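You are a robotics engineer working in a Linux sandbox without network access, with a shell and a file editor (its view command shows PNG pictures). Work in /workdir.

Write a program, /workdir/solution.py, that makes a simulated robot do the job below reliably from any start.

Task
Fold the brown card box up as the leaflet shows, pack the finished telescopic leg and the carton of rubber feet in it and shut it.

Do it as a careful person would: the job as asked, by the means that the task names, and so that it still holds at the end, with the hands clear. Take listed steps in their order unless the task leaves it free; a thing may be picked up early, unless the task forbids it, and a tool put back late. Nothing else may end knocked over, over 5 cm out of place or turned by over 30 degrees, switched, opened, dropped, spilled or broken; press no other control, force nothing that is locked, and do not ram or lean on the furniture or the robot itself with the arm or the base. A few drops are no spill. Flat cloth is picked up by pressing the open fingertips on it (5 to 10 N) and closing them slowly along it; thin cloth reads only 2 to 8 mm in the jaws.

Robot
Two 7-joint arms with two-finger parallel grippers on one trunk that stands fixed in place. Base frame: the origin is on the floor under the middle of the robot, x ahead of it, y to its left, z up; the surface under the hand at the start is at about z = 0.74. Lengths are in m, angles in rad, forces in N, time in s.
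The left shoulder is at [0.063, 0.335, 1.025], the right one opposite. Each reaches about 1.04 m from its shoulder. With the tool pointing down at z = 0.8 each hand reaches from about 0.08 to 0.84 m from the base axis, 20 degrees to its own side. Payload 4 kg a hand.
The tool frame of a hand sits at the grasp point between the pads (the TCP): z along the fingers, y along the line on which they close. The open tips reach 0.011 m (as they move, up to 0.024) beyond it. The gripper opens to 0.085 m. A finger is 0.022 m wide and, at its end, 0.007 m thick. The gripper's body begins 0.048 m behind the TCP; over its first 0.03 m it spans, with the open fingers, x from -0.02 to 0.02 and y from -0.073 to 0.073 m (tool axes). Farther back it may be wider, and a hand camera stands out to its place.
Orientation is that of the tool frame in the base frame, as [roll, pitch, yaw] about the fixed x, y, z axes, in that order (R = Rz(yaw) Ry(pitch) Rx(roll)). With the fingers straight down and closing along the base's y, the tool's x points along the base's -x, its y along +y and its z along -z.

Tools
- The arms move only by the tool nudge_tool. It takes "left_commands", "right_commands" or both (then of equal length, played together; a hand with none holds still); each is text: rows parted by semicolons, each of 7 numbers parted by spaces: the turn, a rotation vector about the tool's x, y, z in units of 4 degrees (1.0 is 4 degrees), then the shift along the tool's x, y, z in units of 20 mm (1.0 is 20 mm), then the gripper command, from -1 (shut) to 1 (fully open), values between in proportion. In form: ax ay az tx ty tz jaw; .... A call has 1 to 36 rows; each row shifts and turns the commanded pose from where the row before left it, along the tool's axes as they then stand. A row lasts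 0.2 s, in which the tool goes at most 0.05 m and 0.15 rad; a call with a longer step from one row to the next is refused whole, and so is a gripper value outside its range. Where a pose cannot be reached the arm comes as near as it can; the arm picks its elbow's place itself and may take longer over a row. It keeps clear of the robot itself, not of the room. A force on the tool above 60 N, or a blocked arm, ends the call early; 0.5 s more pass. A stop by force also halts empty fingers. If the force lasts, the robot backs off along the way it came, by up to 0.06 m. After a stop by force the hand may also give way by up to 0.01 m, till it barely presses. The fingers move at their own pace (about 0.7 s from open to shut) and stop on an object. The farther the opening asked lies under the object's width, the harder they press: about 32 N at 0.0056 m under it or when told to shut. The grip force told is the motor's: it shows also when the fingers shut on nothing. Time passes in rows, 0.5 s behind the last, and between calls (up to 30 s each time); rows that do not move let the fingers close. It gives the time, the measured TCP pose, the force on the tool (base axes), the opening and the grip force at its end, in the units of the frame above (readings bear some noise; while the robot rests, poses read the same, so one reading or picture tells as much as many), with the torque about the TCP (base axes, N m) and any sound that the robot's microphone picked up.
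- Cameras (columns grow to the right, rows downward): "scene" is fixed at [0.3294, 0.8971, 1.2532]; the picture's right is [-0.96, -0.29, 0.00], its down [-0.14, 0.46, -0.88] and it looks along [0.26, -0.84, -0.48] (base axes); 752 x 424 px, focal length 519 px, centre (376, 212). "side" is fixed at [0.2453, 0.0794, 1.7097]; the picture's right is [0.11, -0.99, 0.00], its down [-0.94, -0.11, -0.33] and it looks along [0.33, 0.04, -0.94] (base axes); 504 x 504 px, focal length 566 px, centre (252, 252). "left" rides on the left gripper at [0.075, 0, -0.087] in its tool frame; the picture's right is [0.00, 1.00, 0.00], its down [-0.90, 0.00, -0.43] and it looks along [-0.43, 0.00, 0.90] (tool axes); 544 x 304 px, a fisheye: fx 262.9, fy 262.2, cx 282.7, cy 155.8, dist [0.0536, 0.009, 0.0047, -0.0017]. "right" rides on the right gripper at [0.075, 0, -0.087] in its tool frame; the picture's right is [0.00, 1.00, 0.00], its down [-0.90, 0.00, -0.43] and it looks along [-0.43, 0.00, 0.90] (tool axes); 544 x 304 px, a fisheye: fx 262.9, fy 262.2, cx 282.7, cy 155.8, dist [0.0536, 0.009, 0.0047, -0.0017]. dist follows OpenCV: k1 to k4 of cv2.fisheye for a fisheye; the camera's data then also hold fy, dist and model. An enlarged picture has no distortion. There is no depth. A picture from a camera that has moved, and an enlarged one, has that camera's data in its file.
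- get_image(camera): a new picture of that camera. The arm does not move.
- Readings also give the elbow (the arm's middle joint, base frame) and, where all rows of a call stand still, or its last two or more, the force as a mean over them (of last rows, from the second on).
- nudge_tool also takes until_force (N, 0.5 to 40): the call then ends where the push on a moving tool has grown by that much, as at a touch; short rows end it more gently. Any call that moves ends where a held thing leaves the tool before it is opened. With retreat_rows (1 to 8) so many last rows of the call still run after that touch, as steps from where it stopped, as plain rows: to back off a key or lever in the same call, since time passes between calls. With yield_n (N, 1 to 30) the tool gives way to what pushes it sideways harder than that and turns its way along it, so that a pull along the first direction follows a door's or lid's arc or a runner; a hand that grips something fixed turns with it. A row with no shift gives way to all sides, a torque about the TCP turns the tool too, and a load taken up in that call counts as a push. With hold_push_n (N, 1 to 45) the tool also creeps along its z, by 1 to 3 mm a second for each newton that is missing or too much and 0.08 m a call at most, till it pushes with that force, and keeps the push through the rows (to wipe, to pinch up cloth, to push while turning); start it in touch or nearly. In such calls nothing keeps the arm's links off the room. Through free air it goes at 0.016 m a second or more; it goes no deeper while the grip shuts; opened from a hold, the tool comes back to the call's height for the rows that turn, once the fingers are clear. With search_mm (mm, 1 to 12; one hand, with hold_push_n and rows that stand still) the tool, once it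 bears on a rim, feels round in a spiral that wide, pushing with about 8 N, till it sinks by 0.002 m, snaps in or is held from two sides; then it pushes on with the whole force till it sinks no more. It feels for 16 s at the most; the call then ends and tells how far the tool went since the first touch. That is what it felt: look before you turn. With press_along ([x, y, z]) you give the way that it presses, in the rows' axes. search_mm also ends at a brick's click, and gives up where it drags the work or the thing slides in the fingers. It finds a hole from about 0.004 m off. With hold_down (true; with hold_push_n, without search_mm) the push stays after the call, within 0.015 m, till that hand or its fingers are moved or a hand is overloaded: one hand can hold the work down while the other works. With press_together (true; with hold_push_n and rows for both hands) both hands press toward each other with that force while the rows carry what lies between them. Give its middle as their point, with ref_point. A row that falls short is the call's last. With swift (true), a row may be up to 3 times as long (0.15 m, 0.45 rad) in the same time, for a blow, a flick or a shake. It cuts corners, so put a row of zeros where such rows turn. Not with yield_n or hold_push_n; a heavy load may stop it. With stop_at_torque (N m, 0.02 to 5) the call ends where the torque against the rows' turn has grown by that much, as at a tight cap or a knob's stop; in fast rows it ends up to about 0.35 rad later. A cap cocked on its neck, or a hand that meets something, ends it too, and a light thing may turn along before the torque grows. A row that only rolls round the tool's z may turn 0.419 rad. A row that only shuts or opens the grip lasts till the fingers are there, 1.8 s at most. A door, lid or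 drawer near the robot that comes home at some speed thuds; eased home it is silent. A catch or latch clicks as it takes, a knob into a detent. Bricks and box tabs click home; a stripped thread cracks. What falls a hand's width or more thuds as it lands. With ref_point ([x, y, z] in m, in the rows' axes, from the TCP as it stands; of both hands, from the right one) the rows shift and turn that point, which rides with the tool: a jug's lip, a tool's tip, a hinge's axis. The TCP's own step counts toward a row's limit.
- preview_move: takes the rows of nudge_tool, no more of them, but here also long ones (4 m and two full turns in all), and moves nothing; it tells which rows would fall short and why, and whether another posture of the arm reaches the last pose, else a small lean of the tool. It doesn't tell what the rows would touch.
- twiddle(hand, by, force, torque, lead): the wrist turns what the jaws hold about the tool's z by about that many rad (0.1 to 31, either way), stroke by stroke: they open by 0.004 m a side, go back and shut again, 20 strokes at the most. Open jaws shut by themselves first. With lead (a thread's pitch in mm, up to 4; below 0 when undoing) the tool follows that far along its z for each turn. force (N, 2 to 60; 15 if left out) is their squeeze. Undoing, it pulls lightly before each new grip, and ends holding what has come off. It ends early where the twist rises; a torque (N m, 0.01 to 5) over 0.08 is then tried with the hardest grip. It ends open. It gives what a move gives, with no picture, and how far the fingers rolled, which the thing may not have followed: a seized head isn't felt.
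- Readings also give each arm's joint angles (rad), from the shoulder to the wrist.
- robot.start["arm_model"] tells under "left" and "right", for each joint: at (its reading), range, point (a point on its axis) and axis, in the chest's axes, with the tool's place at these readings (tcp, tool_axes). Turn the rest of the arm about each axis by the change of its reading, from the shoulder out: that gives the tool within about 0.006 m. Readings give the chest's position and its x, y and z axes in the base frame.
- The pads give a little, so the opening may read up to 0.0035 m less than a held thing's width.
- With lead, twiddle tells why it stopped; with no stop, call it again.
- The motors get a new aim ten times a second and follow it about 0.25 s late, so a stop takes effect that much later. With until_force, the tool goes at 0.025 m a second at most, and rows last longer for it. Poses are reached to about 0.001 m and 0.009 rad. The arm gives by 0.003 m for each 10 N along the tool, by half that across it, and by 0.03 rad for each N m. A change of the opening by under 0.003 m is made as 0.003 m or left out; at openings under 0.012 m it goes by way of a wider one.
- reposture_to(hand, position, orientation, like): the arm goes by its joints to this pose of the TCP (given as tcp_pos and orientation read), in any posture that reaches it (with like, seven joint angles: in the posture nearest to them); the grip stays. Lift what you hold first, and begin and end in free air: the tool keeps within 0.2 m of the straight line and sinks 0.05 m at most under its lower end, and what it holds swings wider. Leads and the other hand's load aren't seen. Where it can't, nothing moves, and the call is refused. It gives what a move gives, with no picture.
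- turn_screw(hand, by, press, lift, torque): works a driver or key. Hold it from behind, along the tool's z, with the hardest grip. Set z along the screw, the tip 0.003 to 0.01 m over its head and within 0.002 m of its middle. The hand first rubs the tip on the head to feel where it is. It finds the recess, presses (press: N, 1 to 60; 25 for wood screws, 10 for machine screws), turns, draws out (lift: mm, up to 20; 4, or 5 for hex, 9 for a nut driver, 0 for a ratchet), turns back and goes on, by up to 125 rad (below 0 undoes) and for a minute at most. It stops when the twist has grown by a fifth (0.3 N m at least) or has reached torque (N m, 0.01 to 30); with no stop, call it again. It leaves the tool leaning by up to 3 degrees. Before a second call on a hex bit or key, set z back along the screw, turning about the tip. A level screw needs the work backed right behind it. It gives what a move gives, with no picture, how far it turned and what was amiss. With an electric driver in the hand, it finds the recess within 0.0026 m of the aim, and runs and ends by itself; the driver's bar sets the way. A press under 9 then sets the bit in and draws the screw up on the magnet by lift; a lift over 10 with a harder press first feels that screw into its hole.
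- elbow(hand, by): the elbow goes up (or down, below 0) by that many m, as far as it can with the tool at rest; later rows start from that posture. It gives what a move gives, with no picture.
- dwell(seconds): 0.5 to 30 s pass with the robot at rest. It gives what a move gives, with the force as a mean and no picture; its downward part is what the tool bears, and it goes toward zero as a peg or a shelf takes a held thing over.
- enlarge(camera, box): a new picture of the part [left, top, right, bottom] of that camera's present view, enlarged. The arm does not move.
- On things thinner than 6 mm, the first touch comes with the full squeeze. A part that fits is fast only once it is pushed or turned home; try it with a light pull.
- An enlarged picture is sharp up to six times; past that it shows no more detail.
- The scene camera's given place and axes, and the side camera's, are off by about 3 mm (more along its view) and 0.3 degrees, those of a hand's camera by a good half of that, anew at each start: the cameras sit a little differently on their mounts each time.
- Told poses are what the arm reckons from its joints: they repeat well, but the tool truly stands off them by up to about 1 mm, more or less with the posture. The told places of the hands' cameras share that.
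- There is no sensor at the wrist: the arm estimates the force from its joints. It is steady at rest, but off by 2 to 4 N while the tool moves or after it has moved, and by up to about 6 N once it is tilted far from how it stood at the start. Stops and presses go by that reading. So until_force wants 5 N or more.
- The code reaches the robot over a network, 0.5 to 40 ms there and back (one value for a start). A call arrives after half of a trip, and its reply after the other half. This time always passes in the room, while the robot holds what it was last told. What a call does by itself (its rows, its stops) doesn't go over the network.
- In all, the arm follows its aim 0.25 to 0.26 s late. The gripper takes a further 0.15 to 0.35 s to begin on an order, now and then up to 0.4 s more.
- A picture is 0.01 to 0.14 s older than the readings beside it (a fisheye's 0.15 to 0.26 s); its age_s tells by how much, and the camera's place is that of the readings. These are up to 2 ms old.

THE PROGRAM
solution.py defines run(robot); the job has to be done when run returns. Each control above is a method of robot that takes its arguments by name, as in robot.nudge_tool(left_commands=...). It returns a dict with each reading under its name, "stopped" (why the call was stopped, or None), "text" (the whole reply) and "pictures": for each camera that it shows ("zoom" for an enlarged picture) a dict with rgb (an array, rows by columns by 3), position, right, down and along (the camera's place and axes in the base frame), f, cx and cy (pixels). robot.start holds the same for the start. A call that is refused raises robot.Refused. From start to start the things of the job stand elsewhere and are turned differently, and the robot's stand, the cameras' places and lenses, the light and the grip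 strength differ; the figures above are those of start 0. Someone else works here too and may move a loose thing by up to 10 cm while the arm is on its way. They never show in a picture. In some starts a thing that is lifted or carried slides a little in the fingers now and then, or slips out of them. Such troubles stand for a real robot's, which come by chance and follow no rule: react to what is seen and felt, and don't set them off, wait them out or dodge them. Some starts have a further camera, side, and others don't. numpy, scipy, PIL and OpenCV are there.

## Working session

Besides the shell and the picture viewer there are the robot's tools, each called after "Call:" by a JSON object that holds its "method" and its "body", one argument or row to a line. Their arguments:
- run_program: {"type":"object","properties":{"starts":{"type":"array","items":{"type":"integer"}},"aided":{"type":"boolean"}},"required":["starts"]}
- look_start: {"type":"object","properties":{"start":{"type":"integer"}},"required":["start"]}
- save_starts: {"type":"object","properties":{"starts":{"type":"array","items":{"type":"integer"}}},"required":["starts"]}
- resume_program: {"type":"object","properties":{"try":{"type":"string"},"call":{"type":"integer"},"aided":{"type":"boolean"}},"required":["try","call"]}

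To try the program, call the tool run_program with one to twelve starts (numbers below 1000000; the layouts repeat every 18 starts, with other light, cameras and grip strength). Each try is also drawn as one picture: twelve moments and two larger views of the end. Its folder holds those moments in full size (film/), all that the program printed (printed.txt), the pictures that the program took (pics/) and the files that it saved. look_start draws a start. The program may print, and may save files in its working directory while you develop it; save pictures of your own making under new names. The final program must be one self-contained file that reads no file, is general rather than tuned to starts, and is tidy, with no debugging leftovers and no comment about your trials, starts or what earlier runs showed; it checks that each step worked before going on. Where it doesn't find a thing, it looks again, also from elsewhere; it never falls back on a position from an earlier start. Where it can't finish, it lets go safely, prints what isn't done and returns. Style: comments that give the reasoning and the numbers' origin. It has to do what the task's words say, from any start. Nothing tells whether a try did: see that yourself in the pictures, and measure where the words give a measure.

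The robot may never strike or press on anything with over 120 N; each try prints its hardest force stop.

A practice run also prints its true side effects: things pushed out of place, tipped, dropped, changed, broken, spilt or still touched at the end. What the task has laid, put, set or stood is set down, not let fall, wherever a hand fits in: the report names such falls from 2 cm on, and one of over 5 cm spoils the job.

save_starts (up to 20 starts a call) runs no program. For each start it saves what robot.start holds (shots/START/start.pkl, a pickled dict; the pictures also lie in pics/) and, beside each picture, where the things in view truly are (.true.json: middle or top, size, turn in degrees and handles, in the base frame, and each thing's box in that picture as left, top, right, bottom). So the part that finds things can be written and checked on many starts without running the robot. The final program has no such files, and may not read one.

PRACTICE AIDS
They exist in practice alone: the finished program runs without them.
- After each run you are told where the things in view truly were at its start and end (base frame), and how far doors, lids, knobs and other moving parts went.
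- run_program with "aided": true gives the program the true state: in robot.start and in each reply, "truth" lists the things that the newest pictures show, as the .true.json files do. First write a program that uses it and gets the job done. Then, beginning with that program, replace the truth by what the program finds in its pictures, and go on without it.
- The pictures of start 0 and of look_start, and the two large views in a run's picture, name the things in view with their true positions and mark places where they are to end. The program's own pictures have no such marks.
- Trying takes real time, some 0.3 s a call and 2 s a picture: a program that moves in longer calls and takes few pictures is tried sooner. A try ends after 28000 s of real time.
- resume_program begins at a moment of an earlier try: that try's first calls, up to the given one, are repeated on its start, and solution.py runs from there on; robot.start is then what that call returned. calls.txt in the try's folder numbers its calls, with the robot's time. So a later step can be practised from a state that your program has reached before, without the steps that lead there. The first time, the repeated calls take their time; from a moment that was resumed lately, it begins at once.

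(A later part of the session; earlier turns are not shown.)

Call:
{"method": "run_program", "body": {
  "starts": [0,1,2,3,4,5,6,7,9,10,11,12],
  "aided": true
}}

```text
start 0: the program ran to its end; ended at 26 s after 11 calls; force stops 0; side effects: none; picture: runs/041_start0/film.png
truly, at the start (base frame, m): brown card box middle [0.522, 0.211, 0.741], turned -55.0 degrees; finished telescopic leg middle [0.57, -0.09, 0.76], turned -58.0 degrees; brown card box inside top [0.523, 0.212, 0.743], turned -55.0 degrees; carton of rubber feet middle [0.516, -0.119, 0.76], turned -58.0 degrees; order board middle [0.546, -0.112, 0.752], turned -148.0 degrees; brown card box left back ear middle [0.526, 0.365, 0.741], turned to 0.0 degrees (shut 90.0, open 0.0); brown card box left side middle [0.45, 0.311, 0.741], turned to -0.0 degrees (shut 90.0, open 0.0); brown card box left lid wing middle [0.608, 0.408, 0.741], turned to 0.0 degrees (shut 90.0, open 0.0); brown card box back wall middle [0.598, 0.265, 0.741], turned to -0.0 degrees (shut 90.0, open 0.0); brown card box right front ear middle [0.517, 0.057, 0.741], turned to -0.0 degrees (shut 90.0, open 0.0); brown card box lid middle [0.67, 0.315, 0.741], turned to -0.0 degrees (shut 90.0, open 0.0); brown card box left front ear middle [0.375, 0.258, 0.741], turned to -0.0 degrees (shut 90.0, open 0.0); brown card box front wall middle [0.445, 0.157, 0.741], turned to -0.0 degrees (shut 90.0, open 0.0); brown card box right side middle [0.593, 0.11, 0.741], turned to -0.0 degrees (shut 90.0, open 0.0); brown card box lid flap middle [0.738, 0.363, 0.741], turned to 0.0 degrees (shut 90.0, open 0.0); brown card box wall top middle [0.421, 0.14, 0.741], turned to -0.0 degrees (shut 90.0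, open 0.0)
truly, at the end (base frame, m): brown card box middle [0.522, 0.211, 0.741], turned -55.0 degrees; finished telescopic leg middle [0.57, -0.09, 0.76], turned -58.0 degrees; brown card box inside top [0.523, 0.212, 0.743], turned -55.0 degrees; carton of rubber feet middle [0.516, -0.119, 0.76], turned -58.0 degrees; brown card box left side middle [0.45, 0.311, 0.741], turned to -0.0 degrees (shut 90.0, open 0.0); order board middle [0.546, -0.112, 0.752], turned -148.0 degrees; brown card box left front ear middle [0.375, 0.258, 0.741], turned to -0.0 degrees (shut 90.0, open 0.0); brown card box front wall middle [0.445, 0.157, 0.741], turned to -0.0 degrees (shut 90.0, open 0.0); brown card box left back ear middle [0.526, 0.365, 0.741], turned to 0.0 degrees (shut 90.0, open 0.0); brown card box back wall middle [0.598, 0.265, 0.741], turned to -0.0 degrees (shut 90.0, open 0.0); brown card box wall top middle [0.421, 0.14, 0.741], turned to -0.0 degrees (shut 90.0, open 0.0); brown card box inner wall middle [0.397, 0.123, 0.741], turned to 0.0 degrees (shut 90.0, open 0.0); brown card box right front ear middle [0.517, 0.057, 0.741], turned to -0.0 degrees (shut 90.0, open 0.0); brown card box right side middle [0.593, 0.11, 0.741], turned to -0.0 degrees (shut 90.0, open 0.0); brown card box left lid wing middle [0.608, 0.408, 0.741], turned to 0.0 degrees (shut 90.0, open 0.0); brown card box lid middle [0.67, 0.315, 0.741], turned to -0.0 degrees (shut 90.0, open 0.0)
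truly, parts that move: brown card box left back ear turns from 90 (shut) to 0 (open) degrees: 0 at the start, 0 to 0 on the way, 0 at the end; brown card box left side turns from 90 (shut) to 0 (open) degrees: -0 at the start, -0 to -0 on the way, -0 at the end; brown card box left lid wing turns from 90 (shut) to 0 (open) degrees: 0 at the start, 0 to 0 on the way, 0 at the end; brown card box back wall turns from 90 (shut) to 0 (open) degrees: -0 at the start, -0 to -0 on the way, -0 at the end; brown card box right front ear turns from 90 (shut) to 0 (open) degrees: -0 at the start, -0 to -0 on the way, -0 at the end; brown card box lid turns from 90 (shut) to 0 (open) degrees: -0 at the start, -0 to -0 on the way, -0 at the end; brown card box left front ear turns from 90 (shut) to 0 (open) degrees: -0 at the start, -0 to -0 on the way, -0 at the end; brown card box front wall turns from 90 (shut) to 0 (open) degrees: -0 at the start, -0 to -0 on the way, -0 at the end
[-0.012, 0.288, -0.237, 1.747, 0.07, 1.115, -1.817] [0.621, 0.445, 0.026, 1.497, -0.01, 1.201, -2.162]

start 1: the program ran to its end; ended at 35 s after 11 calls; force stops 0; side effects: none; picture: runs/041_start1/film.png
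truly, at the start (base frame, m): brown card box middle [0.38, 0.163, 0.741], turned -61.0 degrees; finished telescopic leg middle [0.449, -0.098, 0.76], turned 22.0 degrees; brown card box inside top [0.382, 0.164, 0.743], turned -61.0 degrees; carton of rubber feet middle [0.469, -0.157, 0.76], turned 22.0 degrees; order board middle [0.467, -0.126, 0.752], turned -68.0 degrees; brown card box left back ear middle [0.401, 0.316, 0.741], turned to 0.0 degrees (shut 90.0, open 0.0); brown card box left lid wing middle [0.486, 0.351, 0.741], turned to 0.0 degrees (shut 90.0, open 0.0); brown card box back wall middle [0.461, 0.209, 0.741], turned to -0.0 degrees (shut 90.0, open 0.0); brown card box lid middle [0.538, 0.252, 0.741], turned to -0.0 degrees (shut 90.0, open 0.0); brown card box right side middle [0.44, 0.056, 0.741], turned to -0.0 degrees (shut 90.0, open 0.0); brown card box left side middle [0.32, 0.271, 0.741], turned to 0.0 degrees (shut 90.0, open 0.0); brown card box right front ear middle [0.359, 0.011, 0.741], turned to -0.0 degrees (shut 90.0, open 0.0); brown card box lid flap middle [0.611, 0.293, 0.741], turned to 0.0 degrees (shut 90.0, open 0.0); brown card box right back ear middle [0.521, 0.101, 0.741], turned to 0.0 degrees (shut 90.0, open 0.0); brown card box right lid wing middle [0.595, 0.156, 0.741], turned to 0.0 degrees (shut 90.0, open 0.0); brown card box left front ear middle [0.239, 0.225, 0.741], turned to -0.0 degrees (shut 90.0, open 0.0)
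truly, at the end (base frame, m): brown card box middle [0.38, 0.163, 0.741], turned -61.0 degrees; finished telescopic leg middle [0.449, -0.098, 0.76], turned 22.0 degrees; brown card box inside top [0.382, 0.164, 0.743], turned -61.0 degrees; carton of rubber feet middle [0.469, -0.157, 0.76], turned 22.0 degrees; order board middle [0.467, -0.126, 0.752], turned -68.0 degrees; brown card box back wall middle [0.461, 0.209, 0.741], turned to -0.0 degrees (shut 90.0, open 0.0); brown card box lid middle [0.538, 0.252, 0.741], turned to -0.0 degrees (shut 90.0, open 0.0); brown card box left lid wing middle [0.486, 0.351, 0.741], turned to 0.0 degrees (shut 90.0, open 0.0); brown card box left back ear middle [0.401, 0.316, 0.741], turned to 0.0 degrees (shut 90.0, open 0.0); brown card box lid flap middle [0.611, 0.293, 0.741], turned to 0.0 degrees (shut 90.0, open 0.0); brown card box right lid wing middle [0.595, 0.156, 0.741], turned to 0.0 degrees (shut 90.0, open 0.0); brown card box left side middle [0.32, 0.271, 0.741], turned to 0.0 degrees (shut 90.0, open 0.0); brown card box right side middle [0.44, 0.056, 0.741], turned to -0.0 degrees (shut 90.0, open 0.0); brown card box right front ear middle [0.359, 0.011, 0.741], turned to -0.0 degrees (shut 90.0, open 0.0); brown card box right back ear middle [0.521, 0.101, 0.741], turned to 0.0 degrees (shut 90.0, open 0.0); brown card box front wall middle [0.299, 0.118, 0.741], turned to -0.0 degrees (shut 90.0, open 0.0)
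truly, parts that move: brown card box left back ear turns from 90 (shut) to 0 (open) degrees: 0 at the start, 0 to 0 on the way, 0 at the end; brown card box left lid wing turns from 90 (shut) to 0 (open) degrees: 0 at the start, 0 to 0 on the way, 0 at the end; brown card box back wall turns from 90 (shut) to 0 (open) degrees: -0 at the start, -0 to -0 on the way, -0 at the end; brown card box lid turns from 90 (shut) to 0 (open) degrees: -0 at the start, -0 to -0 on the way, -0 at the end; brown card box right side turns from 90 (shut) to 0 (open) degrees: -0 at the start, -0 to -0 on the way, -0 at the end; brown card box left side turns from 90 (shut) to 0 (open) degrees: 0 at the start, 0 to 0 on the way, 0 at the end; brown card box right front ear turns from 90 (shut) to 0 (open) degrees: -0 at the start, -0 to -0 on the way, -0 at the end; brown card box lid flap turns from 90 (shut) to 0 (open) degrees: 0 at the start, 0 to 0 on the way, 0 at the end
[-0.003, 0.286, -0.232, 1.749, 0.077, 1.112, -1.82] [0.634, 0.445, 0.044, 1.497, -0.016, 1.201, -2.159]

start 2: the program ran to its end; ended at 35 s after 11 calls; force stops 0; side effects: none; picture: runs/041_start2/film.png
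truly, at the start (base frame, m): brown card box middle [0.564, 0.173, 0.741], turned -9.0 degrees; finished telescopic leg middle [0.588, -0.169, 0.76], turned -26.0 degrees; brown card box inside top [0.565, 0.174, 0.743], turned -9.0 degrees; carton of rubber feet middle [0.557, -0.223, 0.76], turned -26.0 degrees; brown card box left back ear middle [0.458, 0.284, 0.741], turned to 0.0 degrees (shut 90.0, open 0.0); order board middle [0.579, -0.2, 0.752], turned -116.0 degrees; brown card box left side middle [0.443, 0.192, 0.741], turned to -0.0 degrees (shut 90.0, open 0.0); brown card box back wall middle [0.579, 0.265, 0.741], turned to -0.0 degrees (shut 90.0, open 0.0); brown card box left lid wing middle [0.483, 0.372, 0.741], turned to 0.0 degrees (shut 90.0, open 0.0); brown card box lid middle [0.593, 0.352, 0.741], turned to -0.0 degrees (shut 90.0, open 0.0); brown card box left front ear middle [0.428, 0.101, 0.741], turned to -0.0 degrees (shut 90.0, open 0.0); brown card box front wall middle [0.55, 0.081, 0.741], turned to -0.0 degrees (shut 90.0, open 0.0); brown card box wall top middle [0.545, 0.051, 0.741], turned to -0.0 degrees (shut 90.0, open 0.0); brown card box inner wall middle [0.54, 0.022, 0.741], turned to 0.0 degrees (shut 90.0, open 0.0); brown card box right back ear middle [0.701, 0.245, 0.741], turned to 0.0 degrees (shut 90.0, open 0.0); brown card box lid flap middle [0.606, 0.434, 0.741], turned to 0.0 degrees (shut 90.0, open 0.0)
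truly, at the end (base frame, m): brown card box middle [0.564, 0.173, 0.741], turned -9.0 degrees; finished telescopic leg middle [0.588, -0.169, 0.76], turned -26.0 degrees; brown card box inside top [0.565, 0.174, 0.743], turned -9.0 degrees; carton of rubber feet middle [0.557, -0.223, 0.76], turned -26.0 degrees; brown card box left back ear middle [0.458, 0.284, 0.741], turned to 0.0 degrees (shut 90.0, open 0.0); brown card box left side middle [0.443, 0.192, 0.741], turned to -0.0 degrees (shut 90.0, open 0.0); brown card box back wall middle [0.579, 0.265, 0.741], turned to -0.0 degrees (shut 90.0, open 0.0); brown card box left lid wing middle [0.483, 0.372, 0.741], turned to 0.0 degrees (shut 90.0, open 0.0); brown card box inner wall middle [0.54, 0.022, 0.741], turned to 0.0 degrees (shut 90.0, open 0.0); order board middle [0.579, -0.2, 0.752], turned -116.0 degrees; brown card box lid middle [0.593, 0.352, 0.741], turned to -0.0 degrees (shut 90.0, open 0.0); brown card box wall top middle [0.545, 0.051, 0.741], turned to -0.0 degrees (shut 90.0, open 0.0); brown card box left front ear middle [0.428, 0.101, 0.741], turned to -0.0 degrees (shut 90.0, open 0.0); brown card box front wall middle [0.55, 0.081, 0.741], turned to -0.0 degrees (shut 90.0, open 0.0); brown card box lid flap middle [0.606, 0.434, 0.741], turned to 0.0 degrees (shut 90.0, open 0.0); brown card box right back ear middle [0.701, 0.245, 0.741], turned to 0.0 degrees (shut 90.0, open 0.0)
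truly, parts that move: brown card box left back ear turns from 90 (shut) to 0 (open) degrees: 0 at the start, 0 to 0 on the way, 0 at the end; brown card box left side turns from 90 (shut) to 0 (open) degrees: -0 at the start, -0 to -0 on the way, -0 at the end; brown card box back wall turns from 90 (shut) to 0 (open) degrees: -0 at the start, -0 to -0 on the way, -0 at the end; brown card box left lid wing turns from 90 (shut) to 0 (open) degrees: 0 at the start, 0 to 0 on the way, 0 at the end; brown card box lid turns from 90 (shut) to 0 (open) degrees: -0 at the start, -0 to -0 on the way, -0 at the end; brown card box left front ear turns from 90 (shut) to 0 (open) degrees: -0 at the start, -0 to -0 on the way, -0 at the end; brown card box front wall turns from 90 (shut) to 0 (open) degrees: -0 at the start, -0 to -0 on the way, -0 at the end; brown card box wall top turns from 90 (shut) to 0 (open) degrees: -0 at the start, -0 to -0 on the way, -0 at the end
[0.014, 0.288, -0.202, 1.747, 0.059, 1.115, -1.805] [0.63, 0.445, 0.04, 1.496, -0.017, 1.201, -2.157]

start 3: the program ran to its end; ended at 36 s after 11 calls; force stops 0; side effects: none; picture: runs/041_start3/film.png
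truly, at the start (base frame, m): brown card box middle [0.427, 0.155, 0.741], turned -84.0 degrees; finished telescopic leg middle [0.339, -0.197, 0.76], turned 91.0 degrees; brown card box inside top [0.429, 0.155, 0.743], turned -84.0 degrees; carton of rubber feet middle [0.401, -0.199, 0.76], turned 91.0 degrees; brown card box left back ear middle [0.506, 0.287, 0.741], turned to 0.0 degrees (shut 90.0, open 0.0); brown card box left side middle [0.414, 0.277, 0.741], turned to 0.0 degrees (shut 90.0, open 0.0); brown card box back wall middle [0.52, 0.164, 0.741], turned to -0.0 degrees (shut 90.0, open 0.0); brown card box left lid wing middle [0.599, 0.285, 0.741], turned to 0.0 degrees (shut 90.0, open 0.0); brown card box lid middle [0.607, 0.174, 0.741], turned to -0.0 degrees (shut 90.0, open 0.0); brown card box left front ear middle [0.322, 0.267, 0.741], turned to -0.0 degrees (shut 90.0, open 0.0); brown card box front wall middle [0.334, 0.145, 0.741], turned to -0.0 degrees (shut 90.0, open 0.0); order board middle [0.371, -0.19, 0.752], turned 1.0 degrees; brown card box wall top middle [0.305, 0.142, 0.741], turned to -0.0 degrees (shut 90.0, open 0.0); brown card box right back ear middle [0.532, 0.042, 0.741], turned to 0.0 degrees (shut 90.0, open 0.0); brown card box lid flap middle [0.69, 0.182, 0.741], turned to 0.0 degrees (shut 90.0, open 0.0); brown card box right side middle [0.44, 0.032, 0.741], turned to 0.0 degrees (shut 90.0, open 0.0)
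truly, at the end (base frame, m): brown card box middle [0.427, 0.155, 0.741], turned -84.0 degrees; finished telescopic leg middle [0.339, -0.197, 0.76], turned 91.0 degrees; brown card box inside top [0.429, 0.155, 0.743], turned -84.0 degrees; carton of rubber feet middle [0.401, -0.199, 0.76], turned 91.0 degrees; brown card box left back ear middle [0.506, 0.287, 0.741], turned to 0.0 degrees (shut 90.0, open 0.0); brown card box left side middle [0.414, 0.277, 0.741], turned to 0.0 degrees (shut 90.0, open 0.0); brown card box back wall middle [0.52, 0.164, 0.741], turned to -0.0 degrees (shut 90.0, open 0.0); brown card box left lid wing middle [0.599, 0.285, 0.741], turned to 0.0 degrees (shut 90.0, open 0.0); order board middle [0.371, -0.19, 0.752], turned 1.0 degrees; brown card box right side middle [0.44, 0.032, 0.741], turned to 0.0 degrees (shut 90.0, open 0.0); brown card box right back ear middle [0.532, 0.042, 0.741], turned to 0.0 degrees (shut 90.0, open 0.0); brown card box lid middle [0.607, 0.174, 0.741], turned to -0.0 degrees (shut 90.0, open 0.0); brown card box left front ear middle [0.322, 0.267, 0.741], turned to -0.0 degrees (shut 90.0, open 0.0); brown card box right front ear middle [0.348, 0.023, 0.741], turned to -0.0 degrees (shut 90.0, open 0.0); brown card box front wall middle [0.334, 0.145, 0.741], turned to -0.0 degrees (shut 90.0, open 0.0); brown card box wall top middle [0.305, 0.142, 0.741], turned to -0.0 degrees (shut 90.0, open 0.0)
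truly, parts that move: brown card box left back ear turns from 90 (shut) to 0 (open) degrees: 0 at the start, 0 to 0 on the way, 0 at the end; brown card box left side turns from 90 (shut) to 0 (open) degrees: 0 at the start, 0 to 0 on the way, 0 at the end; brown card box back wall turns from 90 (shut) to 0 (open) degrees: -0 at the start, -0 to -0 on the way, -0 at the end; brown card box left lid wing turns from 90 (shut) to 0 (open) degrees: 0 at the start, 0 to 0 on the way, 0 at the end; brown card box lid turns from 90 (shut) to 0 (open) degrees: -0 at the start, -0 to -0 on the way, -0 at the end; brown card box left front ear turns from 90 (shut) to 0 (open) degrees: -0 at the start, -0 to -0 on the way, -0 at the end; brown card box front wall turns from 90 (shut) to 0 (open) degrees: -0 at the start, -0 to -0 on the way, -0 at the end; brown card box wall top turns from 90 (shut) to 0 (open) degrees: -0 at the start, -0 to -0 on the way, -0 at the end
[-0.002, 0.288, -0.232, 1.747, 0.077, 1.115, -1.826] [0.609, 0.443, 0.009, 1.501, -0.003, 1.196, -2.169]

start 4: the program ran to its end; ended at 35 s after 11 calls; force stops 0; side effects: none; picture: runs/041_start4/film.png
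truly, at the start (base frame, m): brown card box middle [0.415, 0.147, 0.741], turned -67.0 degrees; finished telescopic leg middle [0.424, -0.157, 0.76], turned 75.0 degrees; brown card box inside top [0.417, 0.147, 0.743], turned -67.0 degrees; carton of rubber feet middle [0.483, -0.177, 0.76], turned 75.0 degrees; order board middle [0.457, -0.159, 0.752], turned -15.0 degrees; brown card box left lid wing middle [0.541, 0.321, 0.741], turned to 0.0 degrees (shut 90.0, open 0.0); brown card box left back ear middle [0.452, 0.296, 0.741], turned to 0.0 degrees (shut 90.0, open 0.0); brown card box lid middle [0.582, 0.217, 0.741], turned to -0.0 degrees (shut 90.0, open 0.0); brown card box lid flap middle [0.659, 0.25, 0.741], turned to 0.0 degrees (shut 90.0, open 0.0); brown card box back wall middle [0.501, 0.183, 0.741], turned to -0.0 degrees (shut 90.0, open 0.0); brown card box left side middle [0.367, 0.26, 0.741], turned to 0.0 degrees (shut 90.0, open 0.0); brown card box right lid wing middle [0.628, 0.115, 0.741], turned to 0.0 degrees (shut 90.0, open 0.0); brown card box right front ear middle [0.378, -0.003, 0.741], turned to -0.0 degrees (shut 90.0, open 0.0); brown card box right side middle [0.463, 0.033, 0.741], turned to 0.0 degrees (shut 90.0, open 0.0); box leaflet middle [0.819, 0.177, 0.873], turned -98.0 degrees; brown card box right back ear middle [0.548, 0.069, 0.741], turned to 0.0 degrees (shut 90.0, open 0.0)
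truly, at the end (base frame, m): brown card box middle [0.415, 0.147, 0.741], turned -67.0 degrees; finished telescopic leg middle [0.424, -0.157, 0.76], turned 75.0 degrees; brown card box inside top [0.417, 0.147, 0.743], turned -67.0 degrees; carton of rubber feet middle [0.483, -0.177, 0.76], turned 75.0 degrees; order board middle [0.457, -0.159, 0.752], turned -15.0 degrees; brown card box left back ear middle [0.452, 0.296, 0.741], turned to 0.0 degrees (shut 90.0, open 0.0); brown card box back wall middle [0.501, 0.183, 0.741], turned to -0.0 degrees (shut 90.0, open 0.0); brown card box left lid wing middle [0.541, 0.321, 0.741], turned to 0.0 degrees (shut 90.0, open 0.0); brown card box lid middle [0.582, 0.217, 0.741], turned to -0.0 degrees (shut 90.0, open 0.0); brown card box left side middle [0.367, 0.26, 0.741], turned to 0.0 degrees (shut 90.0, open 0.0); brown card box right side middle [0.463, 0.033, 0.741], turned to 0.0 degrees (shut 90.0, open 0.0); brown card box right front ear middle [0.378, -0.003, 0.741], turned to -0.0 degrees (shut 90.0, open 0.0); brown card box lid flap middle [0.659, 0.25, 0.741], turned to 0.0 degrees (shut 90.0, open 0.0); brown card box right back ear middle [0.548, 0.069, 0.741], turned to 0.0 degrees (shut 90.0, open 0.0); brown card box left front ear middle [0.282, 0.224, 0.741], turned to -0.0 degrees (shut 90.0, open 0.0); brown card box right lid wing middle [0.628, 0.115, 0.741], turned to 0.0 degrees (shut 90.0, open 0.0)
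truly, parts that move: brown card box left lid wing turns from 90 (shut) to 0 (open) degrees: 0 at the start, 0 to 0 on the way, 0 at the end; brown card box left back ear turns from 90 (shut) to 0 (open) degrees: 0 at the start, 0 to 0 on the way, 0 at the end; brown card box lid turns from 90 (shut) to 0 (open) degrees: -0 at the start, -0 to -0 on the way, -0 at the end; brown card box lid flap turns from 90 (shut) to 0 (open) degrees: 0 at the start, 0 to 0 on the way, 0 at the end; brown card box back wall turns from 90 (shut) to 0 (open) degrees: -0 at the start, -0 to -0 on the way, -0 at the end; brown card box left side turns from 90 (shut) to 0 (open) degrees: 0 at the start, 0 to 0 on the way, 0 at the end; brown card box right lid wing turns from 90 (shut) to 0 (open) degrees: 0 at the start, 0 to 0 on the way, 0 at the end; brown card box right front ear turns from 90 (shut) to 0 (open) degrees: -0 at the start, -0 to -0 on the way, -0 at the end
[0.007, 0.284, -0.213, 1.751, 0.063, 1.11, -1.81] [0.632, 0.443, 0.042, 1.499, -0.017, 1.199, -2.157]

start 5: the program ran to its end; ended at 25 s after 11 calls; force stops 0; side effects: none; picture: runs/041_start5/film.png
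truly, at the start (base frame, m): brown card box middle [0.401, 0.141, 0.741], turned -90.0 degrees; finished telescopic leg middle [0.399, -0.071, 0.76], turned 1.0 degrees; brown card box inside top [0.403, 0.141, 0.743], turned -90.0 degrees; carton of rubber feet middle [0.397, -0.133, 0.76], turned 1.0 degrees; brown card box left lid wing middle [0.586, 0.251, 0.741], turned to 0.0 degrees (shut 90.0, open 0.0); brown card box left back ear middle [0.494, 0.263, 0.741], turned to 0.0 degrees (shut 90.0, open 0.0); order board middle [0.406, -0.103, 0.752], turned -89.0 degrees; brown card box left side middle [0.402, 0.264, 0.741], turned to 0.0 degrees (shut 90.0, open 0.0); brown card box right back ear middle [0.493, 0.017, 0.741], turned to 0.0 degrees (shut 90.0, open 0.0); brown card box right side middle [0.401, 0.017, 0.741], turned to 0.0 degrees (shut 90.0, open 0.0); brown card box lid middle [0.583, 0.14, 0.741], turned to -0.0 degrees (shut 90.0, open 0.0); brown card box back wall middle [0.495, 0.14, 0.741], turned to -0.0 degrees (shut 90.0, open 0.0); brown card box lid flap middle [0.666, 0.139, 0.741], turned to 0.0 degrees (shut 90.0, open 0.0); box leaflet middle [0.826, 0.182, 0.873], turned -86.0 degrees; brown card box right front ear middle [0.308, 0.018, 0.741], turned to -0.0 degrees (shut 90.0, open 0.0); brown card box right lid wing middle [0.585, 0.028, 0.741], turned to 0.0 degrees (shut 90.0, open 0.0)
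truly, at the end (base frame, m): brown card box middle [0.401, 0.141, 0.741], turned -90.0 degrees; finished telescopic leg middle [0.399, -0.071, 0.76], turned 1.0 degrees; brown card box inside top [0.403, 0.141, 0.743], turned -90.0 degrees; carton of rubber feet middle [0.397, -0.133, 0.76], turned 1.0 degrees; brown card box left back ear middle [0.494, 0.263, 0.741], turned to 0.0 degrees (shut 90.0, open 0.0); order board middle [0.406, -0.103, 0.752], turned -89.0 degrees; brown card box left side middle [0.402, 0.264, 0.741], turned to 0.0 degrees (shut 90.0, open 0.0); brown card box left lid wing middle [0.586, 0.251, 0.741], turned to 0.0 degrees (shut 90.0, open 0.0); brown card box right back ear middle [0.493, 0.017, 0.741], turned to 0.0 degrees (shut 90.0, open 0.0); brown card box back wall middle [0.495, 0.14, 0.741], turned to -0.0 degrees (shut 90.0, open 0.0); brown card box right side middle [0.401, 0.017, 0.741], turned to 0.0 degrees (shut 90.0, open 0.0); brown card box lid middle [0.583, 0.14, 0.741], turned to -0.0 degrees (shut 90.0, open 0.0); brown card box right lid wing middle [0.585, 0.028, 0.741], turned to 0.0 degrees (shut 90.0, open 0.0); brown card box left front ear middle [0.309, 0.264, 0.741], turned to -0.0 degrees (shut 90.0, open 0.0); brown card box right front ear middle [0.308, 0.018, 0.741], turned to -0.0 degrees (shut 90.0, open 0.0); brown card box front wall middle [0.308, 0.141, 0.741], turned to -0.0 degrees (shut 90.0, open 0.0)
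truly, parts that move: brown card box left lid wing turns from 90 (shut) to 0 (open) degrees: 0 at the start, 0 to 0 on the way, 0 at the end; brown card box left back ear turns from 90 (shut) to 0 (open) degrees: 0 at the start, 0 to 0 on the way, 0 at the end; brown card box left side turns from 90 (shut) to 0 (open) degrees: 0 at the start, 0 to 0 on the way, 0 at the end; brown card box right back ear turns from 90 (shut) to 0 (open) degrees: 0 at the start, 0 to 0 on the way, 0 at the end; brown card box right side turns from 90 (shut) to 0 (open) degrees: 0 at the start, 0 to 0 on the way, 0 at the end; brown card box lid turns from 90 (shut) to 0 (open) degrees: -0 at the start, -0 to -0 on the way, -0 at the end; brown card box back wall turns from 90 (shut) to 0 (open) degrees: -0 at the start, -0 to -0 on the way, -0 at the end; brown card box lid flap turns from 90 (shut) to 0 (open) degrees: 0 at the start, 0 to 0 on the way, 0 at the end
[-0.002, 0.286, -0.227, 1.751, 0.073, 1.112, -1.826] [0.621, 0.445, 0.026, 1.497, -0.009, 1.201, -2.166]

start 6: the program ran to its end; ended at 26 s after 11 calls; force stops 0; side effects: none; picture: runs/041_start6/film.png
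truly, at the start (base frame, m): brown card box middle [0.397, 0.184, 0.741], turned -109.0 degrees; finished telescopic leg middle [0.432, -0.084, 0.76], turned 37.0 degrees; brown card box inside top [0.398, 0.184, 0.743], turned -109.0 degrees; carton of rubber feet middle [0.465, -0.136, 0.76], turned 37.0 degrees; brown card box left back ear middle [0.525, 0.269, 0.741], turned to 0.0 degrees (shut 90.0, open 0.0); brown card box left side middle [0.437, 0.3, 0.741], turned to 0.0 degrees (shut 90.0, open 0.0); order board middle [0.455, -0.106, 0.752], turned -53.0 degrees; brown card box left lid wing middle [0.607, 0.228, 0.741], turned to 0.0 degrees (shut 90.0, open 0.0); brown card box left front ear middle [0.35, 0.331, 0.741], turned to -0.0 degrees (shut 90.0, open 0.0); brown card box right back ear middle [0.443, 0.037, 0.741], turned to 0.0 degrees (shut 90.0, open 0.0); brown card box right lid wing middle [0.533, 0.018, 0.741], turned to 0.0 degrees (shut 90.0, open 0.0); brown card box right side middle [0.356, 0.068, 0.741], turned to 0.0 degrees (shut 90.0, open 0.0); brown card box back wall middle [0.485, 0.153, 0.741], turned to -0.0 degrees (shut 90.0, open 0.0); brown card box lid middle [0.568, 0.124, 0.741], turned to -0.0 degrees (shut 90.0, open 0.0); box leaflet middle [0.828, 0.177, 0.873], turned -98.0 degrees; brown card box front wall middle [0.309, 0.215, 0.741], turned to -0.0 degrees (shut 90.0, open 0.0)
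truly, at the end (base frame, m): brown card box middle [0.397, 0.184, 0.741], turned -109.0 degrees; finished telescopic leg middle [0.432, -0.084, 0.76], turned 37.0 degrees; brown card box inside top [0.398, 0.184, 0.743], turned -109.0 degrees; carton of rubber feet middle [0.465, -0.136, 0.76], turned 37.0 degrees; order board middle [0.455, -0.106, 0.752], turned -53.0 degrees; brown card box left back ear middle [0.525, 0.269, 0.741], turned to 0.0 degrees (shut 90.0, open 0.0); brown card box left side middle [0.437, 0.3, 0.741], turned to 0.0 degrees (shut 90.0, open 0.0); brown card box back wall middle [0.485, 0.153, 0.741], turned to -0.0 degrees (shut 90.0, open 0.0); brown card box right lid wing middle [0.533, 0.018, 0.741], turned to 0.0 degrees (shut 90.0, open 0.0); brown card box left lid wing middle [0.607, 0.228, 0.741], turned to 0.0 degrees (shut 90.0, open 0.0); brown card box right back ear middle [0.443, 0.037, 0.741], turned to 0.0 degrees (shut 90.0, open 0.0); brown card box left front ear middle [0.35, 0.331, 0.741], turned to -0.0 degrees (shut 90.0, open 0.0); brown card box lid middle [0.568, 0.124, 0.741], turned to -0.0 degrees (shut 90.0, open 0.0); brown card box front wall middle [0.309, 0.215, 0.741], turned to -0.0 degrees (shut 90.0, open 0.0); brown card box wall top middle [0.28, 0.225, 0.741], turned to -0.0 degrees (shut 90.0, open 0.0); brown card box right side middle [0.356, 0.068, 0.741], turned to 0.0 degrees (shut 90.0, open 0.0)
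truly, parts that move: brown card box left back ear turns from 90 (shut) to 0 (open) degrees: 0 at the start, 0 to 0 on the way, 0 at the end; brown card box left side turns from 90 (shut) to 0 (open) degrees: 0 at the start, 0 to 0 on the way, 0 at the end; brown card box left lid wing turns from 90 (shut) to 0 (open) degrees: 0 at the start, 0 to 0 on the way, 0 at the end; brown card box left front ear turns from 90 (shut) to 0 (open) degrees: -0 at the start, -0 to -0 on the way, -0 at the end; brown card box right back ear turns from 90 (shut) to 0 (open) degrees: 0 at the start, 0 to 0 on the way, 0 at the end; brown card box right lid wing turns from 90 (shut) to 0 (open) degrees: 0 at the start, 0 to 0 on the way, 0 at the end; brown card box right side turns from 90 (shut) to 0 (open) degrees: 0 at the start, 0 to 0 on the way, 0 at the end; brown card box back wall turns from 90 (shut) to 0 (open) degrees: -0 at the start, -0 to -0 on the way, -0 at the end
[-0.003, 0.286, -0.23, 1.751, 0.075, 1.112, -1.824] [0.63, 0.442, 0.042, 1.501, -0.021, 1.196, -2.15]

start 7: the program ran to its end; ended at 36 s after 11 calls; force stops 0; side effects: none; picture: runs/041_start7/film.png
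truly, at the start (base frame, m): brown card box middle [0.394, 0.157, 0.741], turned -30.0 degrees; finished telescopic leg middle [0.385, -0.185, 0.76], turned -99.0 degrees; brown card box inside top [0.395, 0.158, 0.743], turned -30.0 degrees; carton of rubber feet middle [0.324, -0.172, 0.76], turned -99.0 degrees; order board middle [0.352, -0.186, 0.752], turned 171.0 degrees; brown card box back wall middle [0.441, 0.237, 0.741], turned to -0.0 degrees (shut 90.0, open 0.0); brown card box lid middle [0.485, 0.314, 0.741], turned to -0.0 degrees (shut 90.0, open 0.0); brown card box right front ear middle [0.455, 0.015, 0.741], turned to -0.0 degrees (shut 90.0, open 0.0); brown card box right back ear middle [0.547, 0.175, 0.741], turned to 0.0 degrees (shut 90.0, open 0.0); brown card box right lid wing middle [0.583, 0.261, 0.741], turned to 0.0 degrees (shut 90.0, open 0.0); brown card box lid flap middle [0.526, 0.386, 0.741], turned to 0.0 degrees (shut 90.0, open 0.0); brown card box left lid wing middle [0.389, 0.372, 0.741], turned to 0.0 degrees (shut 90.0, open 0.0); brown card box right side middle [0.501, 0.095, 0.741], turned to -0.0 degrees (shut 90.0, open 0.0); brown card box left back ear middle [0.334, 0.298, 0.741], turned to 0.0 degrees (shut 90.0, open 0.0); brown card box left side middle [0.287, 0.218, 0.741], turned to -0.0 degrees (shut 90.0, open 0.0); brown card box inner wall middle [0.318, 0.024, 0.741], turned to 0.0 degrees (shut 90.0, open 0.0)
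truly, at the end (base frame, m): brown card box middle [0.394, 0.157, 0.741], turned -30.0 degrees; finished telescopic leg middle [0.385, -0.185, 0.76], turned -99.0 degrees; brown card box inside top [0.395, 0.158, 0.743], turned -30.0 degrees; carton of rubber feet middle [0.324, -0.172, 0.76], turned -99.0 degrees; brown card box back wall middle [0.441, 0.237, 0.741], turned to -0.0 degrees (shut 90.0, open 0.0); brown card box lid middle [0.485, 0.314, 0.741], turned to -0.0 degrees (shut 90.0, open 0.0); brown card box right lid wing middle [0.583, 0.261, 0.741], turned to 0.0 degrees (shut 90.0, open 0.0); brown card box right back ear middle [0.547, 0.175, 0.741], turned to 0.0 degrees (shut 90.0, open 0.0); brown card box right front ear middle [0.455, 0.015, 0.741], turned to -0.0 degrees (shut 90.0, open 0.0); brown card box lid flap middle [0.526, 0.386, 0.741], turned to 0.0 degrees (shut 90.0, open 0.0); brown card box left lid wing middle [0.389, 0.372, 0.741], turned to 0.0 degrees (shut 90.0, open 0.0); brown card box left back ear middle [0.334, 0.298, 0.741], turned to 0.0 degrees (shut 90.0, open 0.0); order board middle [0.352, -0.186, 0.752], turned 171.0 degrees; brown card box right side middle [0.501, 0.095, 0.741], turned to -0.0 degrees (shut 90.0, open 0.0); brown card box left side middle [0.287, 0.218, 0.741], turned to -0.0 degrees (shut 90.0, open 0.0); brown card box inner wall middle [0.318, 0.024, 0.741], turned to 0.0 degrees (shut 90.0, open 0.0)
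truly, parts that move: brown card box back wall turns from 90 (shut) to 0 (open) degrees: -0 at the start, -0 to -0 on the way, -0 at the end; brown card box lid turns from 90 (shut) to 0 (open) degrees: -0 at the start, -0 to -0 on the way, -0 at the end; brown card box right front ear turns from 90 (shut) to 0 (open) degrees: -0 at the start, -0 to -0 on the way, -0 at the end; brown card box right back ear turns from 90 (shut) to 0 (open) degrees: 0 at the start, 0 to 0 on the way, 0 at the end; brown card box right lid wing turns from 90 (shut) to 0 (open) degrees: 0 at the start, 0 to 0 on the way, 0 at the end; brown card box lid flap turns from 90 (shut) to 0 (open) degrees: 0 at the start, 0 to 0 on the way, 0 at the end; brown card box left lid wing turns from 90 (shut) to 0 (open) degrees: 0 at the start, 0 to 0 on the way, 0 at the end; brown card box right side turns from 90 (shut) to 0 (open) degrees: -0 at the start, -0 to -0 on the way, -0 at the end
[0.002, 0.29, -0.22, 1.745, 0.066, 1.115, -1.812] [0.621, 0.445, 0.026, 1.497, -0.01, 1.199, -2.166]

start 9: the program ran to its end; ended at 35 s after 11 calls; force stops 0; side effects: none; picture: runs/041_start9/film.png
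truly, at the start (base frame, m): brown card box middle [0.395, 0.182, 0.741], turned -107.0 degrees; finished telescopic leg middle [0.283, -0.127, 0.76], turned 113.0 degrees; brown card box inside top [0.396, 0.181, 0.743], turned -107.0 degrees; carton of rubber feet middle [0.342, -0.106, 0.76], turned 113.0 degrees; brown card box left back ear middle [0.519, 0.272, 0.741], turned to 0.0 degrees (shut 90.0, open 0.0); brown card box back wall middle [0.484, 0.154, 0.741], turned to -0.0 degrees (shut 90.0, open 0.0); brown card box left side middle [0.431, 0.299, 0.741], turned to 0.0 degrees (shut 90.0, open 0.0); brown card box left lid wing middle [0.604, 0.234, 0.741], turned to 0.0 degrees (shut 90.0, open 0.0); brown card box lid middle [0.568, 0.128, 0.741], turned to -0.0 degrees (shut 90.0, open 0.0); brown card box right back ear middle [0.447, 0.037, 0.741], turned to 0.0 degrees (shut 90.0, open 0.0); brown card box left front ear middle [0.342, 0.327, 0.741], turned to -0.0 degrees (shut 90.0, open 0.0); brown card box lid flap middle [0.647, 0.104, 0.741], turned to 0.0 degrees (shut 90.0, open 0.0); brown card box front wall middle [0.305, 0.209, 0.741], turned to -0.0 degrees (shut 90.0, open 0.0); brown card box right lid wing middle [0.538, 0.021, 0.741], turned to 0.0 degrees (shut 90.0, open 0.0); brown card box right side middle [0.358, 0.064, 0.741], turned to 0.0 degrees (shut 90.0, open 0.0); brown card box wall top middle [0.277, 0.218, 0.741], turned to -0.0 degrees (shut 90.0, open 0.0)
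truly, at the end (base frame, m): brown card box middle [0.395, 0.182, 0.741], turned -107.0 degrees; finished telescopic leg middle [0.283, -0.127, 0.76], turned 113.0 degrees; brown card box inside top [0.396, 0.181, 0.743], turned -107.0 degrees; carton of rubber feet middle [0.342, -0.106, 0.76], turned 113.0 degrees; brown card box left back ear middle [0.519, 0.272, 0.741], turned to 0.0 degrees (shut 90.0, open 0.0); brown card box left side middle [0.431, 0.299, 0.741], turned to 0.0 degrees (shut 90.0, open 0.0); brown card box back wall middle [0.484, 0.154, 0.741], turned to -0.0 degrees (shut 90.0, open 0.0); brown card box left lid wing middle [0.604, 0.234, 0.741], turned to 0.0 degrees (shut 90.0, open 0.0); brown card box right lid wing middle [0.538, 0.021, 0.741], turned to 0.0 degrees (shut 90.0, open 0.0); brown card box right back ear middle [0.447, 0.037, 0.741], turned to 0.0 degrees (shut 90.0, open 0.0); brown card box left front ear middle [0.342, 0.327, 0.741], turned to -0.0 degrees (shut 90.0, open 0.0); brown card box lid middle [0.568, 0.128, 0.741], turned to -0.0 degrees (shut 90.0, open 0.0); order board middle [0.31, -0.109, 0.752], turned 23.0 degrees; brown card box front wall middle [0.305, 0.209, 0.741], turned to -0.0 degrees (shut 90.0, open 0.0); brown card box right side middle [0.358, 0.064, 0.741], turned to 0.0 degrees (shut 90.0, open 0.0); brown card box wall top middle [0.277, 0.218, 0.741], turned to -0.0 degrees (shut 90.0, open 0.0)
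truly, parts that move: brown card box left back ear turns from 90 (shut) to 0 (open) degrees: 0 at the start, 0 to 0 on the way, 0 at the end; brown card box back wall turns from 90 (shut) to 0 (open) degrees: -0 at the start, -0 to -0 on the way, -0 at the end; brown card box left side turns from 90 (shut) to 0 (open) degrees: 0 at the start, 0 to 0 on the way, 0 at the end; brown card box left lid wing turns from 90 (shut) to 0 (open) degrees: 0 at the start, 0 to 0 on the way, 0 at the end; brown card box lid turns from 90 (shut) to 0 (open) degrees: -0 at the start, -0 to -0 on the way, -0 at the end; brown card box right back ear turns from 90 (shut) to 0 (open) degrees: 0 at the start, 0 to 0 on the way, 0 at the end; brown card box left front ear turns from 90 (shut) to 0 (open) degrees: -0 at the start, -0 to -0 on the way, -0 at the end; brown card box lid flap turns from 90 (shut) to 0 (open) degrees: 0 at the start, 0 to 0 on the way, 0 at the end
[0.002, 0.29, -0.223, 1.745, 0.07, 1.119, -1.817] [0.621, 0.445, 0.024, 1.497, -0.007, 1.199, -2.166]

start 10: the program ran to its end; ended at 26 s after 11 calls; force stops 0; side effects: none; picture: runs/041_start10/film.png
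truly, at the start (base frame, m): brown card box middle [0.43, 0.217, 0.741], turned -82.0 degrees; finished telescopic leg middle [0.377, -0.178, 0.76], turned 128.0 degrees; brown card box inside top [0.432, 0.218, 0.743], turned -82.0 degrees; carton of rubber feet middle [0.429, -0.143, 0.76], turned 128.0 degrees; brown card box left lid wing middle [0.597, 0.354, 0.741], turned to 0.0 degrees (shut 90.0, open 0.0); brown card box left back ear middle [0.504, 0.352, 0.741], turned to 0.0 degrees (shut 90.0, open 0.0); brown card box lid middle [0.609, 0.243, 0.741], turned to -0.0 degrees (shut 90.0, open 0.0); brown card box left side middle [0.413, 0.339, 0.741], turned to -0.0 degrees (shut 90.0, open 0.0); brown card box back wall middle [0.522, 0.231, 0.741], turned to -0.0 degrees (shut 90.0, open 0.0); brown card box lid flap middle [0.692, 0.254, 0.741], turned to 0.0 degrees (shut 90.0, open 0.0); order board middle [0.399, -0.153, 0.752], turned 38.0 degrees; brown card box left front ear middle [0.321, 0.326, 0.741], turned to -0.0 degrees (shut 90.0, open 0.0); brown card box right lid wing middle [0.628, 0.133, 0.741], turned to 0.0 degrees (shut 90.0, open 0.0); brown card box right back ear middle [0.539, 0.109, 0.741], turned to 0.0 degrees (shut 90.0, open 0.0); brown card box front wall middle [0.338, 0.204, 0.741], turned to -0.0 degrees (shut 90.0, open 0.0); brown card box right side middle [0.447, 0.096, 0.741], turned to -0.0 degrees (shut 90.0, open 0.0)
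truly, at the end (base frame, m): brown card box middle [0.43, 0.217, 0.741], turned -82.0 degrees; finished telescopic leg middle [0.377, -0.178, 0.76], turned 128.0 degrees; brown card box inside top [0.432, 0.218, 0.743], turned -82.0 degrees; carton of rubber feet middle [0.429, -0.143, 0.76], turned 128.0 degrees; brown card box back wall middle [0.522, 0.231, 0.741], turned to -0.0 degrees (shut 90.0, open 0.0); order board middle [0.399, -0.153, 0.752], turned 38.0 degrees; brown card box left back ear middle [0.504, 0.352, 0.741], turned to 0.0 degrees (shut 90.0, open 0.0); brown card box left side middle [0.413, 0.339, 0.741], turned to -0.0 degrees (shut 90.0, open 0.0); brown card box lid middle [0.609, 0.243, 0.741], turned to -0.0 degrees (shut 90.0, open 0.0); brown card box left lid wing middle [0.597, 0.354, 0.741], turned to 0.0 degrees (shut 90.0, open 0.0); brown card box front wall middle [0.338, 0.204, 0.741], turned to -0.0 degrees (shut 90.0, open 0.0); brown card box right back ear middle [0.539, 0.109, 0.741], turned to 0.0 degrees (shut 90.0, open 0.0); brown card box right side middle [0.447, 0.096, 0.741], turned to -0.0 degrees (shut 90.0, open 0.0); brown card box left front ear middle [0.321, 0.326, 0.741], turned to -0.0 degrees (shut 90.0, open 0.0); brown card box wall top middle [0.308, 0.2, 0.741], turned to -0.0 degrees (shut 90.0, open 0.0); brown card box right lid wing middle [0.628, 0.133, 0.741], turned to 0.0 degrees (shut 90.0, open 0.0)
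truly, parts that move: brown card box left lid wing turns from 90 (shut) to 0 (open) degrees: 0 at the start, 0 to 0 on the way, 0 at the end; brown card box left back ear turns from 90 (shut) to 0 (open) degrees: 0 at the start, 0 to 0 on the way, 0 at the end; brown card box lid turns from 90 (shut) to 0 (open) degrees: -0 at the start, -0 to -0 on the way, -0 at the end; brown card box left side turns from 90 (shut) to 0 (open) degrees: -0 at the start, -0 to -0 on the way, -0 at the end; brown card box back wall turns from 90 (shut) to 0 (open) degrees: -0 at the start, -0 to -0 on the way, -0 at the end; brown card box lid flap turns from 90 (shut) to 0 (open) degrees: 0 at the start, 0 to 0 on the way, 0 at the end; brown card box left front ear turns from 90 (shut) to 0 (open) degrees: -0 at the start, -0 to -0 on the way, -0 at the end; brown card box right lid wing turns from 90 (shut) to 0 (open) degrees: 0 at the start, 0 to 0 on the way, 0 at the end
[-0.007, 0.288, -0.234, 1.745, 0.073, 1.117, -1.822] [0.625, 0.443, 0.035, 1.501, -0.017, 1.196, -2.157]

start 11: the program ran to its end; ended at 35 s after 11 calls; force stops 0; side effects: none; picture: runs/041_start11/film.png
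truly, at the start (base frame, m): brown card box middle [0.515, 0.115, 0.742], turned -74.0 degrees; finished telescopic leg middle [0.445, -0.154, 0.76], turned -74.0 degrees; brown card box inside top [0.516, 0.115, 0.743], turned -74.0 degrees; carton of rubber feet middle [0.385, -0.167, 0.76], turned -73.0 degrees; order board middle [0.416, -0.169, 0.752], turned -163.0 degrees; brown card box front wall middle [0.425, 0.089, 0.742], turned to -0.0 degrees (shut 90.0, open 0.0); brown card box wall top middle [0.396, 0.081, 0.741], turned to 0.0 degrees (shut 90.0, open 0.0); brown card box left front ear middle [0.392, 0.208, 0.742], turned to -0.0 degrees (shut 90.0, open 0.0); brown card box inner wall middle [0.368, 0.073, 0.741], turned to 0.0 degrees (shut 90.0, open 0.0); brown card box left side middle [0.481, 0.233, 0.742], turned to -0.0 degrees (shut 90.0, open 0.0); brown card box back wall middle [0.604, 0.141, 0.742], turned to 0.0 degrees (shut 90.0, open 0.0); brown card box right front ear middle [0.46, -0.029, 0.742], turned to -0.0 degrees (shut 90.0, open 0.0); brown card box right side middle [0.549, -0.003, 0.742], turned to -0.0 degrees (shut 90.0, open 0.0); brown card box left back ear middle [0.57, 0.259, 0.741], turned to 0.0 degrees (shut 90.0, open 0.0); brown card box right back ear middle [0.638, 0.022, 0.741], turned to 0.0 degrees (shut 90.0, open 0.0); brown card box lid middle [0.689, 0.165, 0.742], turned to -0.0 degrees (shut 90.0, open 0.0)
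truly, at the end (base frame, m): brown card box middle [0.515, 0.115, 0.742], turned -74.0 degrees; finished telescopic leg middle [0.445, -0.154, 0.76], turned -74.0 degrees; brown card box inside top [0.516, 0.115, 0.743], turned -74.0 degrees; carton of rubber feet middle [0.385, -0.167, 0.76], turned -73.0 degrees; brown card box left side middle [0.481, 0.233, 0.742], turned to -0.0 degrees (shut 90.0, open 0.0); brown card box right front ear middle [0.46, -0.029, 0.742], turned to -0.0 degrees (shut 90.0, open 0.0); order board middle [0.416, -0.169, 0.752], turned -163.0 degrees; brown card box left back ear middle [0.57, 0.259, 0.741], turned to 0.0 degrees (shut 90.0, open 0.0); brown card box left front ear middle [0.392, 0.208, 0.742], turned to -0.0 degrees (shut 90.0, open 0.0); brown card box right side middle [0.549, -0.003, 0.742], turned to -0.0 degrees (shut 90.0, open 0.0); brown card box back wall middle [0.604, 0.141, 0.742], turned to 0.0 degrees (shut 90.0, open 0.0); brown card box front wall middle [0.425, 0.089, 0.742], turned to -0.0 degrees (shut 90.0, open 0.0); brown card box left lid wing middle [0.661, 0.273, 0.742], turned to 0.0 degrees (shut 90.0, open 0.0); brown card box wall top middle [0.396, 0.081, 0.741], turned to 0.0 degrees (shut 90.0, open 0.0); brown card box right back ear middle [0.638, 0.022, 0.741], turned to 0.0 degrees (shut 90.0, open 0.0); brown card box inner wall middle [0.368, 0.073, 0.741], turned to 0.0 degrees (shut 90.0, open 0.0)
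truly, parts that move: brown card box front wall turns from 90 (shut) to 0 (open) degrees: -0 at the start, -0 to -0 on the way, -0 at the end; brown card box wall top turns from 90 (shut) to 0 (open) degrees: 0 at the start, 0 to 0 on the way, 0 at the end; brown card box left front ear turns from 90 (shut) to 0 (open) degrees: -0 at the start, -0 to -0 on the way, -0 at the end; brown card box inner wall turns from 90 (shut) to 0 (open) degrees: 0 at the start, 0 to 0 on the way, 0 at the end; brown card box left side turns from 90 (shut) to 0 (open) degrees: -0 at the start, -0 to -0 on the way, -0 at the end; brown card box back wall turns from 90 (shut) to 0 (open) degrees: 0 at the start, 0 to 0 on the way, 0 at the end; brown card box right front ear turns from 90 (shut) to 0 (open) degrees: -0 at the start, -0 to -0 on the way, -0 at the end; brown card box right side turns from 90 (shut) to 0 (open) degrees: -0 at the start, -0 to -0 on the way, -0 at the end
[0.005, 0.288, -0.216, 1.745, 0.066, 1.117, -1.808] [0.63, 0.445, 0.042, 1.497, -0.021, 1.201, -2.152]

start 12: the program ran to its end; ended at 37 s after 11 calls; force stops 0; side effects: none; picture: runs/041_start12/film.png
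truly, at the start (base frame, m): brown card box middle [0.535, 0.185, 0.741], turned -35.0 degrees; finished telescopic leg middle [0.457, -0.14, 0.76], turned -66.0 degrees; brown card box inside top [0.536, 0.186, 0.743], turned -35.0 degrees; carton of rubber feet middle [0.399, -0.162, 0.76], turned -66.0 degrees; order board middle [0.431, -0.159, 0.752], turned -156.0 degrees; brown card box right front ear middle [0.583, 0.039, 0.741], turned to -0.0 degrees (shut 90.0, open 0.0); brown card box inner wall middle [0.448, 0.059, 0.741], turned to 0.0 degrees (shut 90.0, open 0.0); brown card box left side middle [0.433, 0.255, 0.741], turned to -0.0 degrees (shut 90.0, open 0.0); brown card box left back ear middle [0.486, 0.331, 0.741], turned to 0.0 degrees (shut 90.0, open 0.0); brown card box wall top middle [0.465, 0.083, 0.741], turned to -0.0 degrees (shut 90.0, open 0.0); brown card box back wall middle [0.588, 0.262, 0.741], turned to -0.0 degrees (shut 90.0, open 0.0); brown card box front wall middle [0.482, 0.108, 0.741], turned to -0.0 degrees (shut 90.0, open 0.0); brown card box left front ear middle [0.381, 0.179, 0.741], turned to -0.0 degrees (shut 90.0, open 0.0); brown card box left lid wing middle [0.547, 0.4, 0.741], turned to 0.0 degrees (shut 90.0, open 0.0); brown card box right side middle [0.636, 0.115, 0.741], turned to -0.0 degrees (shut 90.0, open 0.0); brown card box lid middle [0.638, 0.334, 0.741], turned to -0.0 degrees (shut 90.0, open 0.0)
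truly, at the end (base frame, m): brown card box middle [0.535, 0.185, 0.741], turned -35.0 degrees; finished telescopic leg middle [0.457, -0.14, 0.76], turned -66.0 degrees; brown card box inside top [0.536, 0.186, 0.743], turned -35.0 degrees; carton of rubber feet middle [0.399, -0.162, 0.76], turned -66.0 degrees; brown card box left side middle [0.433, 0.255, 0.741], turned to -0.0 degrees (shut 90.0, open 0.0); order board middle [0.431, -0.159, 0.752], turned -156.0 degrees; brown card box left back ear middle [0.486, 0.331, 0.741], turned to 0.0 degrees (shut 90.0, open 0.0); brown card box back wall middle [0.588, 0.262, 0.741], turned to -0.0 degrees (shut 90.0, open 0.0); brown card box left front ear middle [0.381, 0.179, 0.741], turned to -0.0 degrees (shut 90.0, open 0.0); brown card box front wall middle [0.482, 0.108, 0.741], turned to -0.0 degrees (shut 90.0, open 0.0); brown card box left lid wing middle [0.547, 0.4, 0.741], turned to 0.0 degrees (shut 90.0, open 0.0); brown card box inner wall middle [0.448, 0.059, 0.741], turned to 0.0 degrees (shut 90.0, open 0.0); brown card box right front ear middle [0.583, 0.039, 0.741], turned to -0.0 degrees (shut 90.0, open 0.0); brown card box lid middle [0.638, 0.334, 0.741], turned to -0.0 degrees (shut 90.0, open 0.0); brown card box wall top middle [0.465, 0.083, 0.741], turned to -0.0 degrees (shut 90.0, open 0.0); brown card box right side middle [0.636, 0.115, 0.741], turned to -0.0 degrees (shut 90.0, open 0.0)
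truly, parts that move: brown card box right front ear turns from 90 (shut) to 0 (open) degrees: -0 at the start, -0 to -0 on the way, -0 at the end; brown card box inner wall turns from 90 (shut) to 0 (open) degrees: 0 at the start, 0 to 0 on the way, 0 at the end; brown card box left side turns from 90 (shut) to 0 (open) degrees: -0 at the start, -0 to -0 on the way, -0 at the end; brown card box left back ear turns from 90 (shut) to 0 (open) degrees: 0 at the start, 0 to 0 on the way, 0 at the end; brown card box wall top turns from 90 (shut) to 0 (open) degrees: -0 at the start, -0 to -0 on the way, -0 at the end; brown card box back wall turns from 90 (shut) to 0 (open) degrees: -0 at the start, -0 to -0 on the way, -0 at the end; brown card box front wall turns from 90 (shut) to 0 (open) degrees: -0 at the start, -0 to -0 on the way, -0 at the end; brown card box left front ear turns from 90 (shut) to 0 (open) degrees: -0 at the start, -0 to -0 on the way, -0 at the end
[-0.007, 0.288, -0.236, 1.747, 0.077, 1.115, -1.819] [0.62, 0.447, 0.024, 1.494, -0.01, 1.204, -2.162]
```

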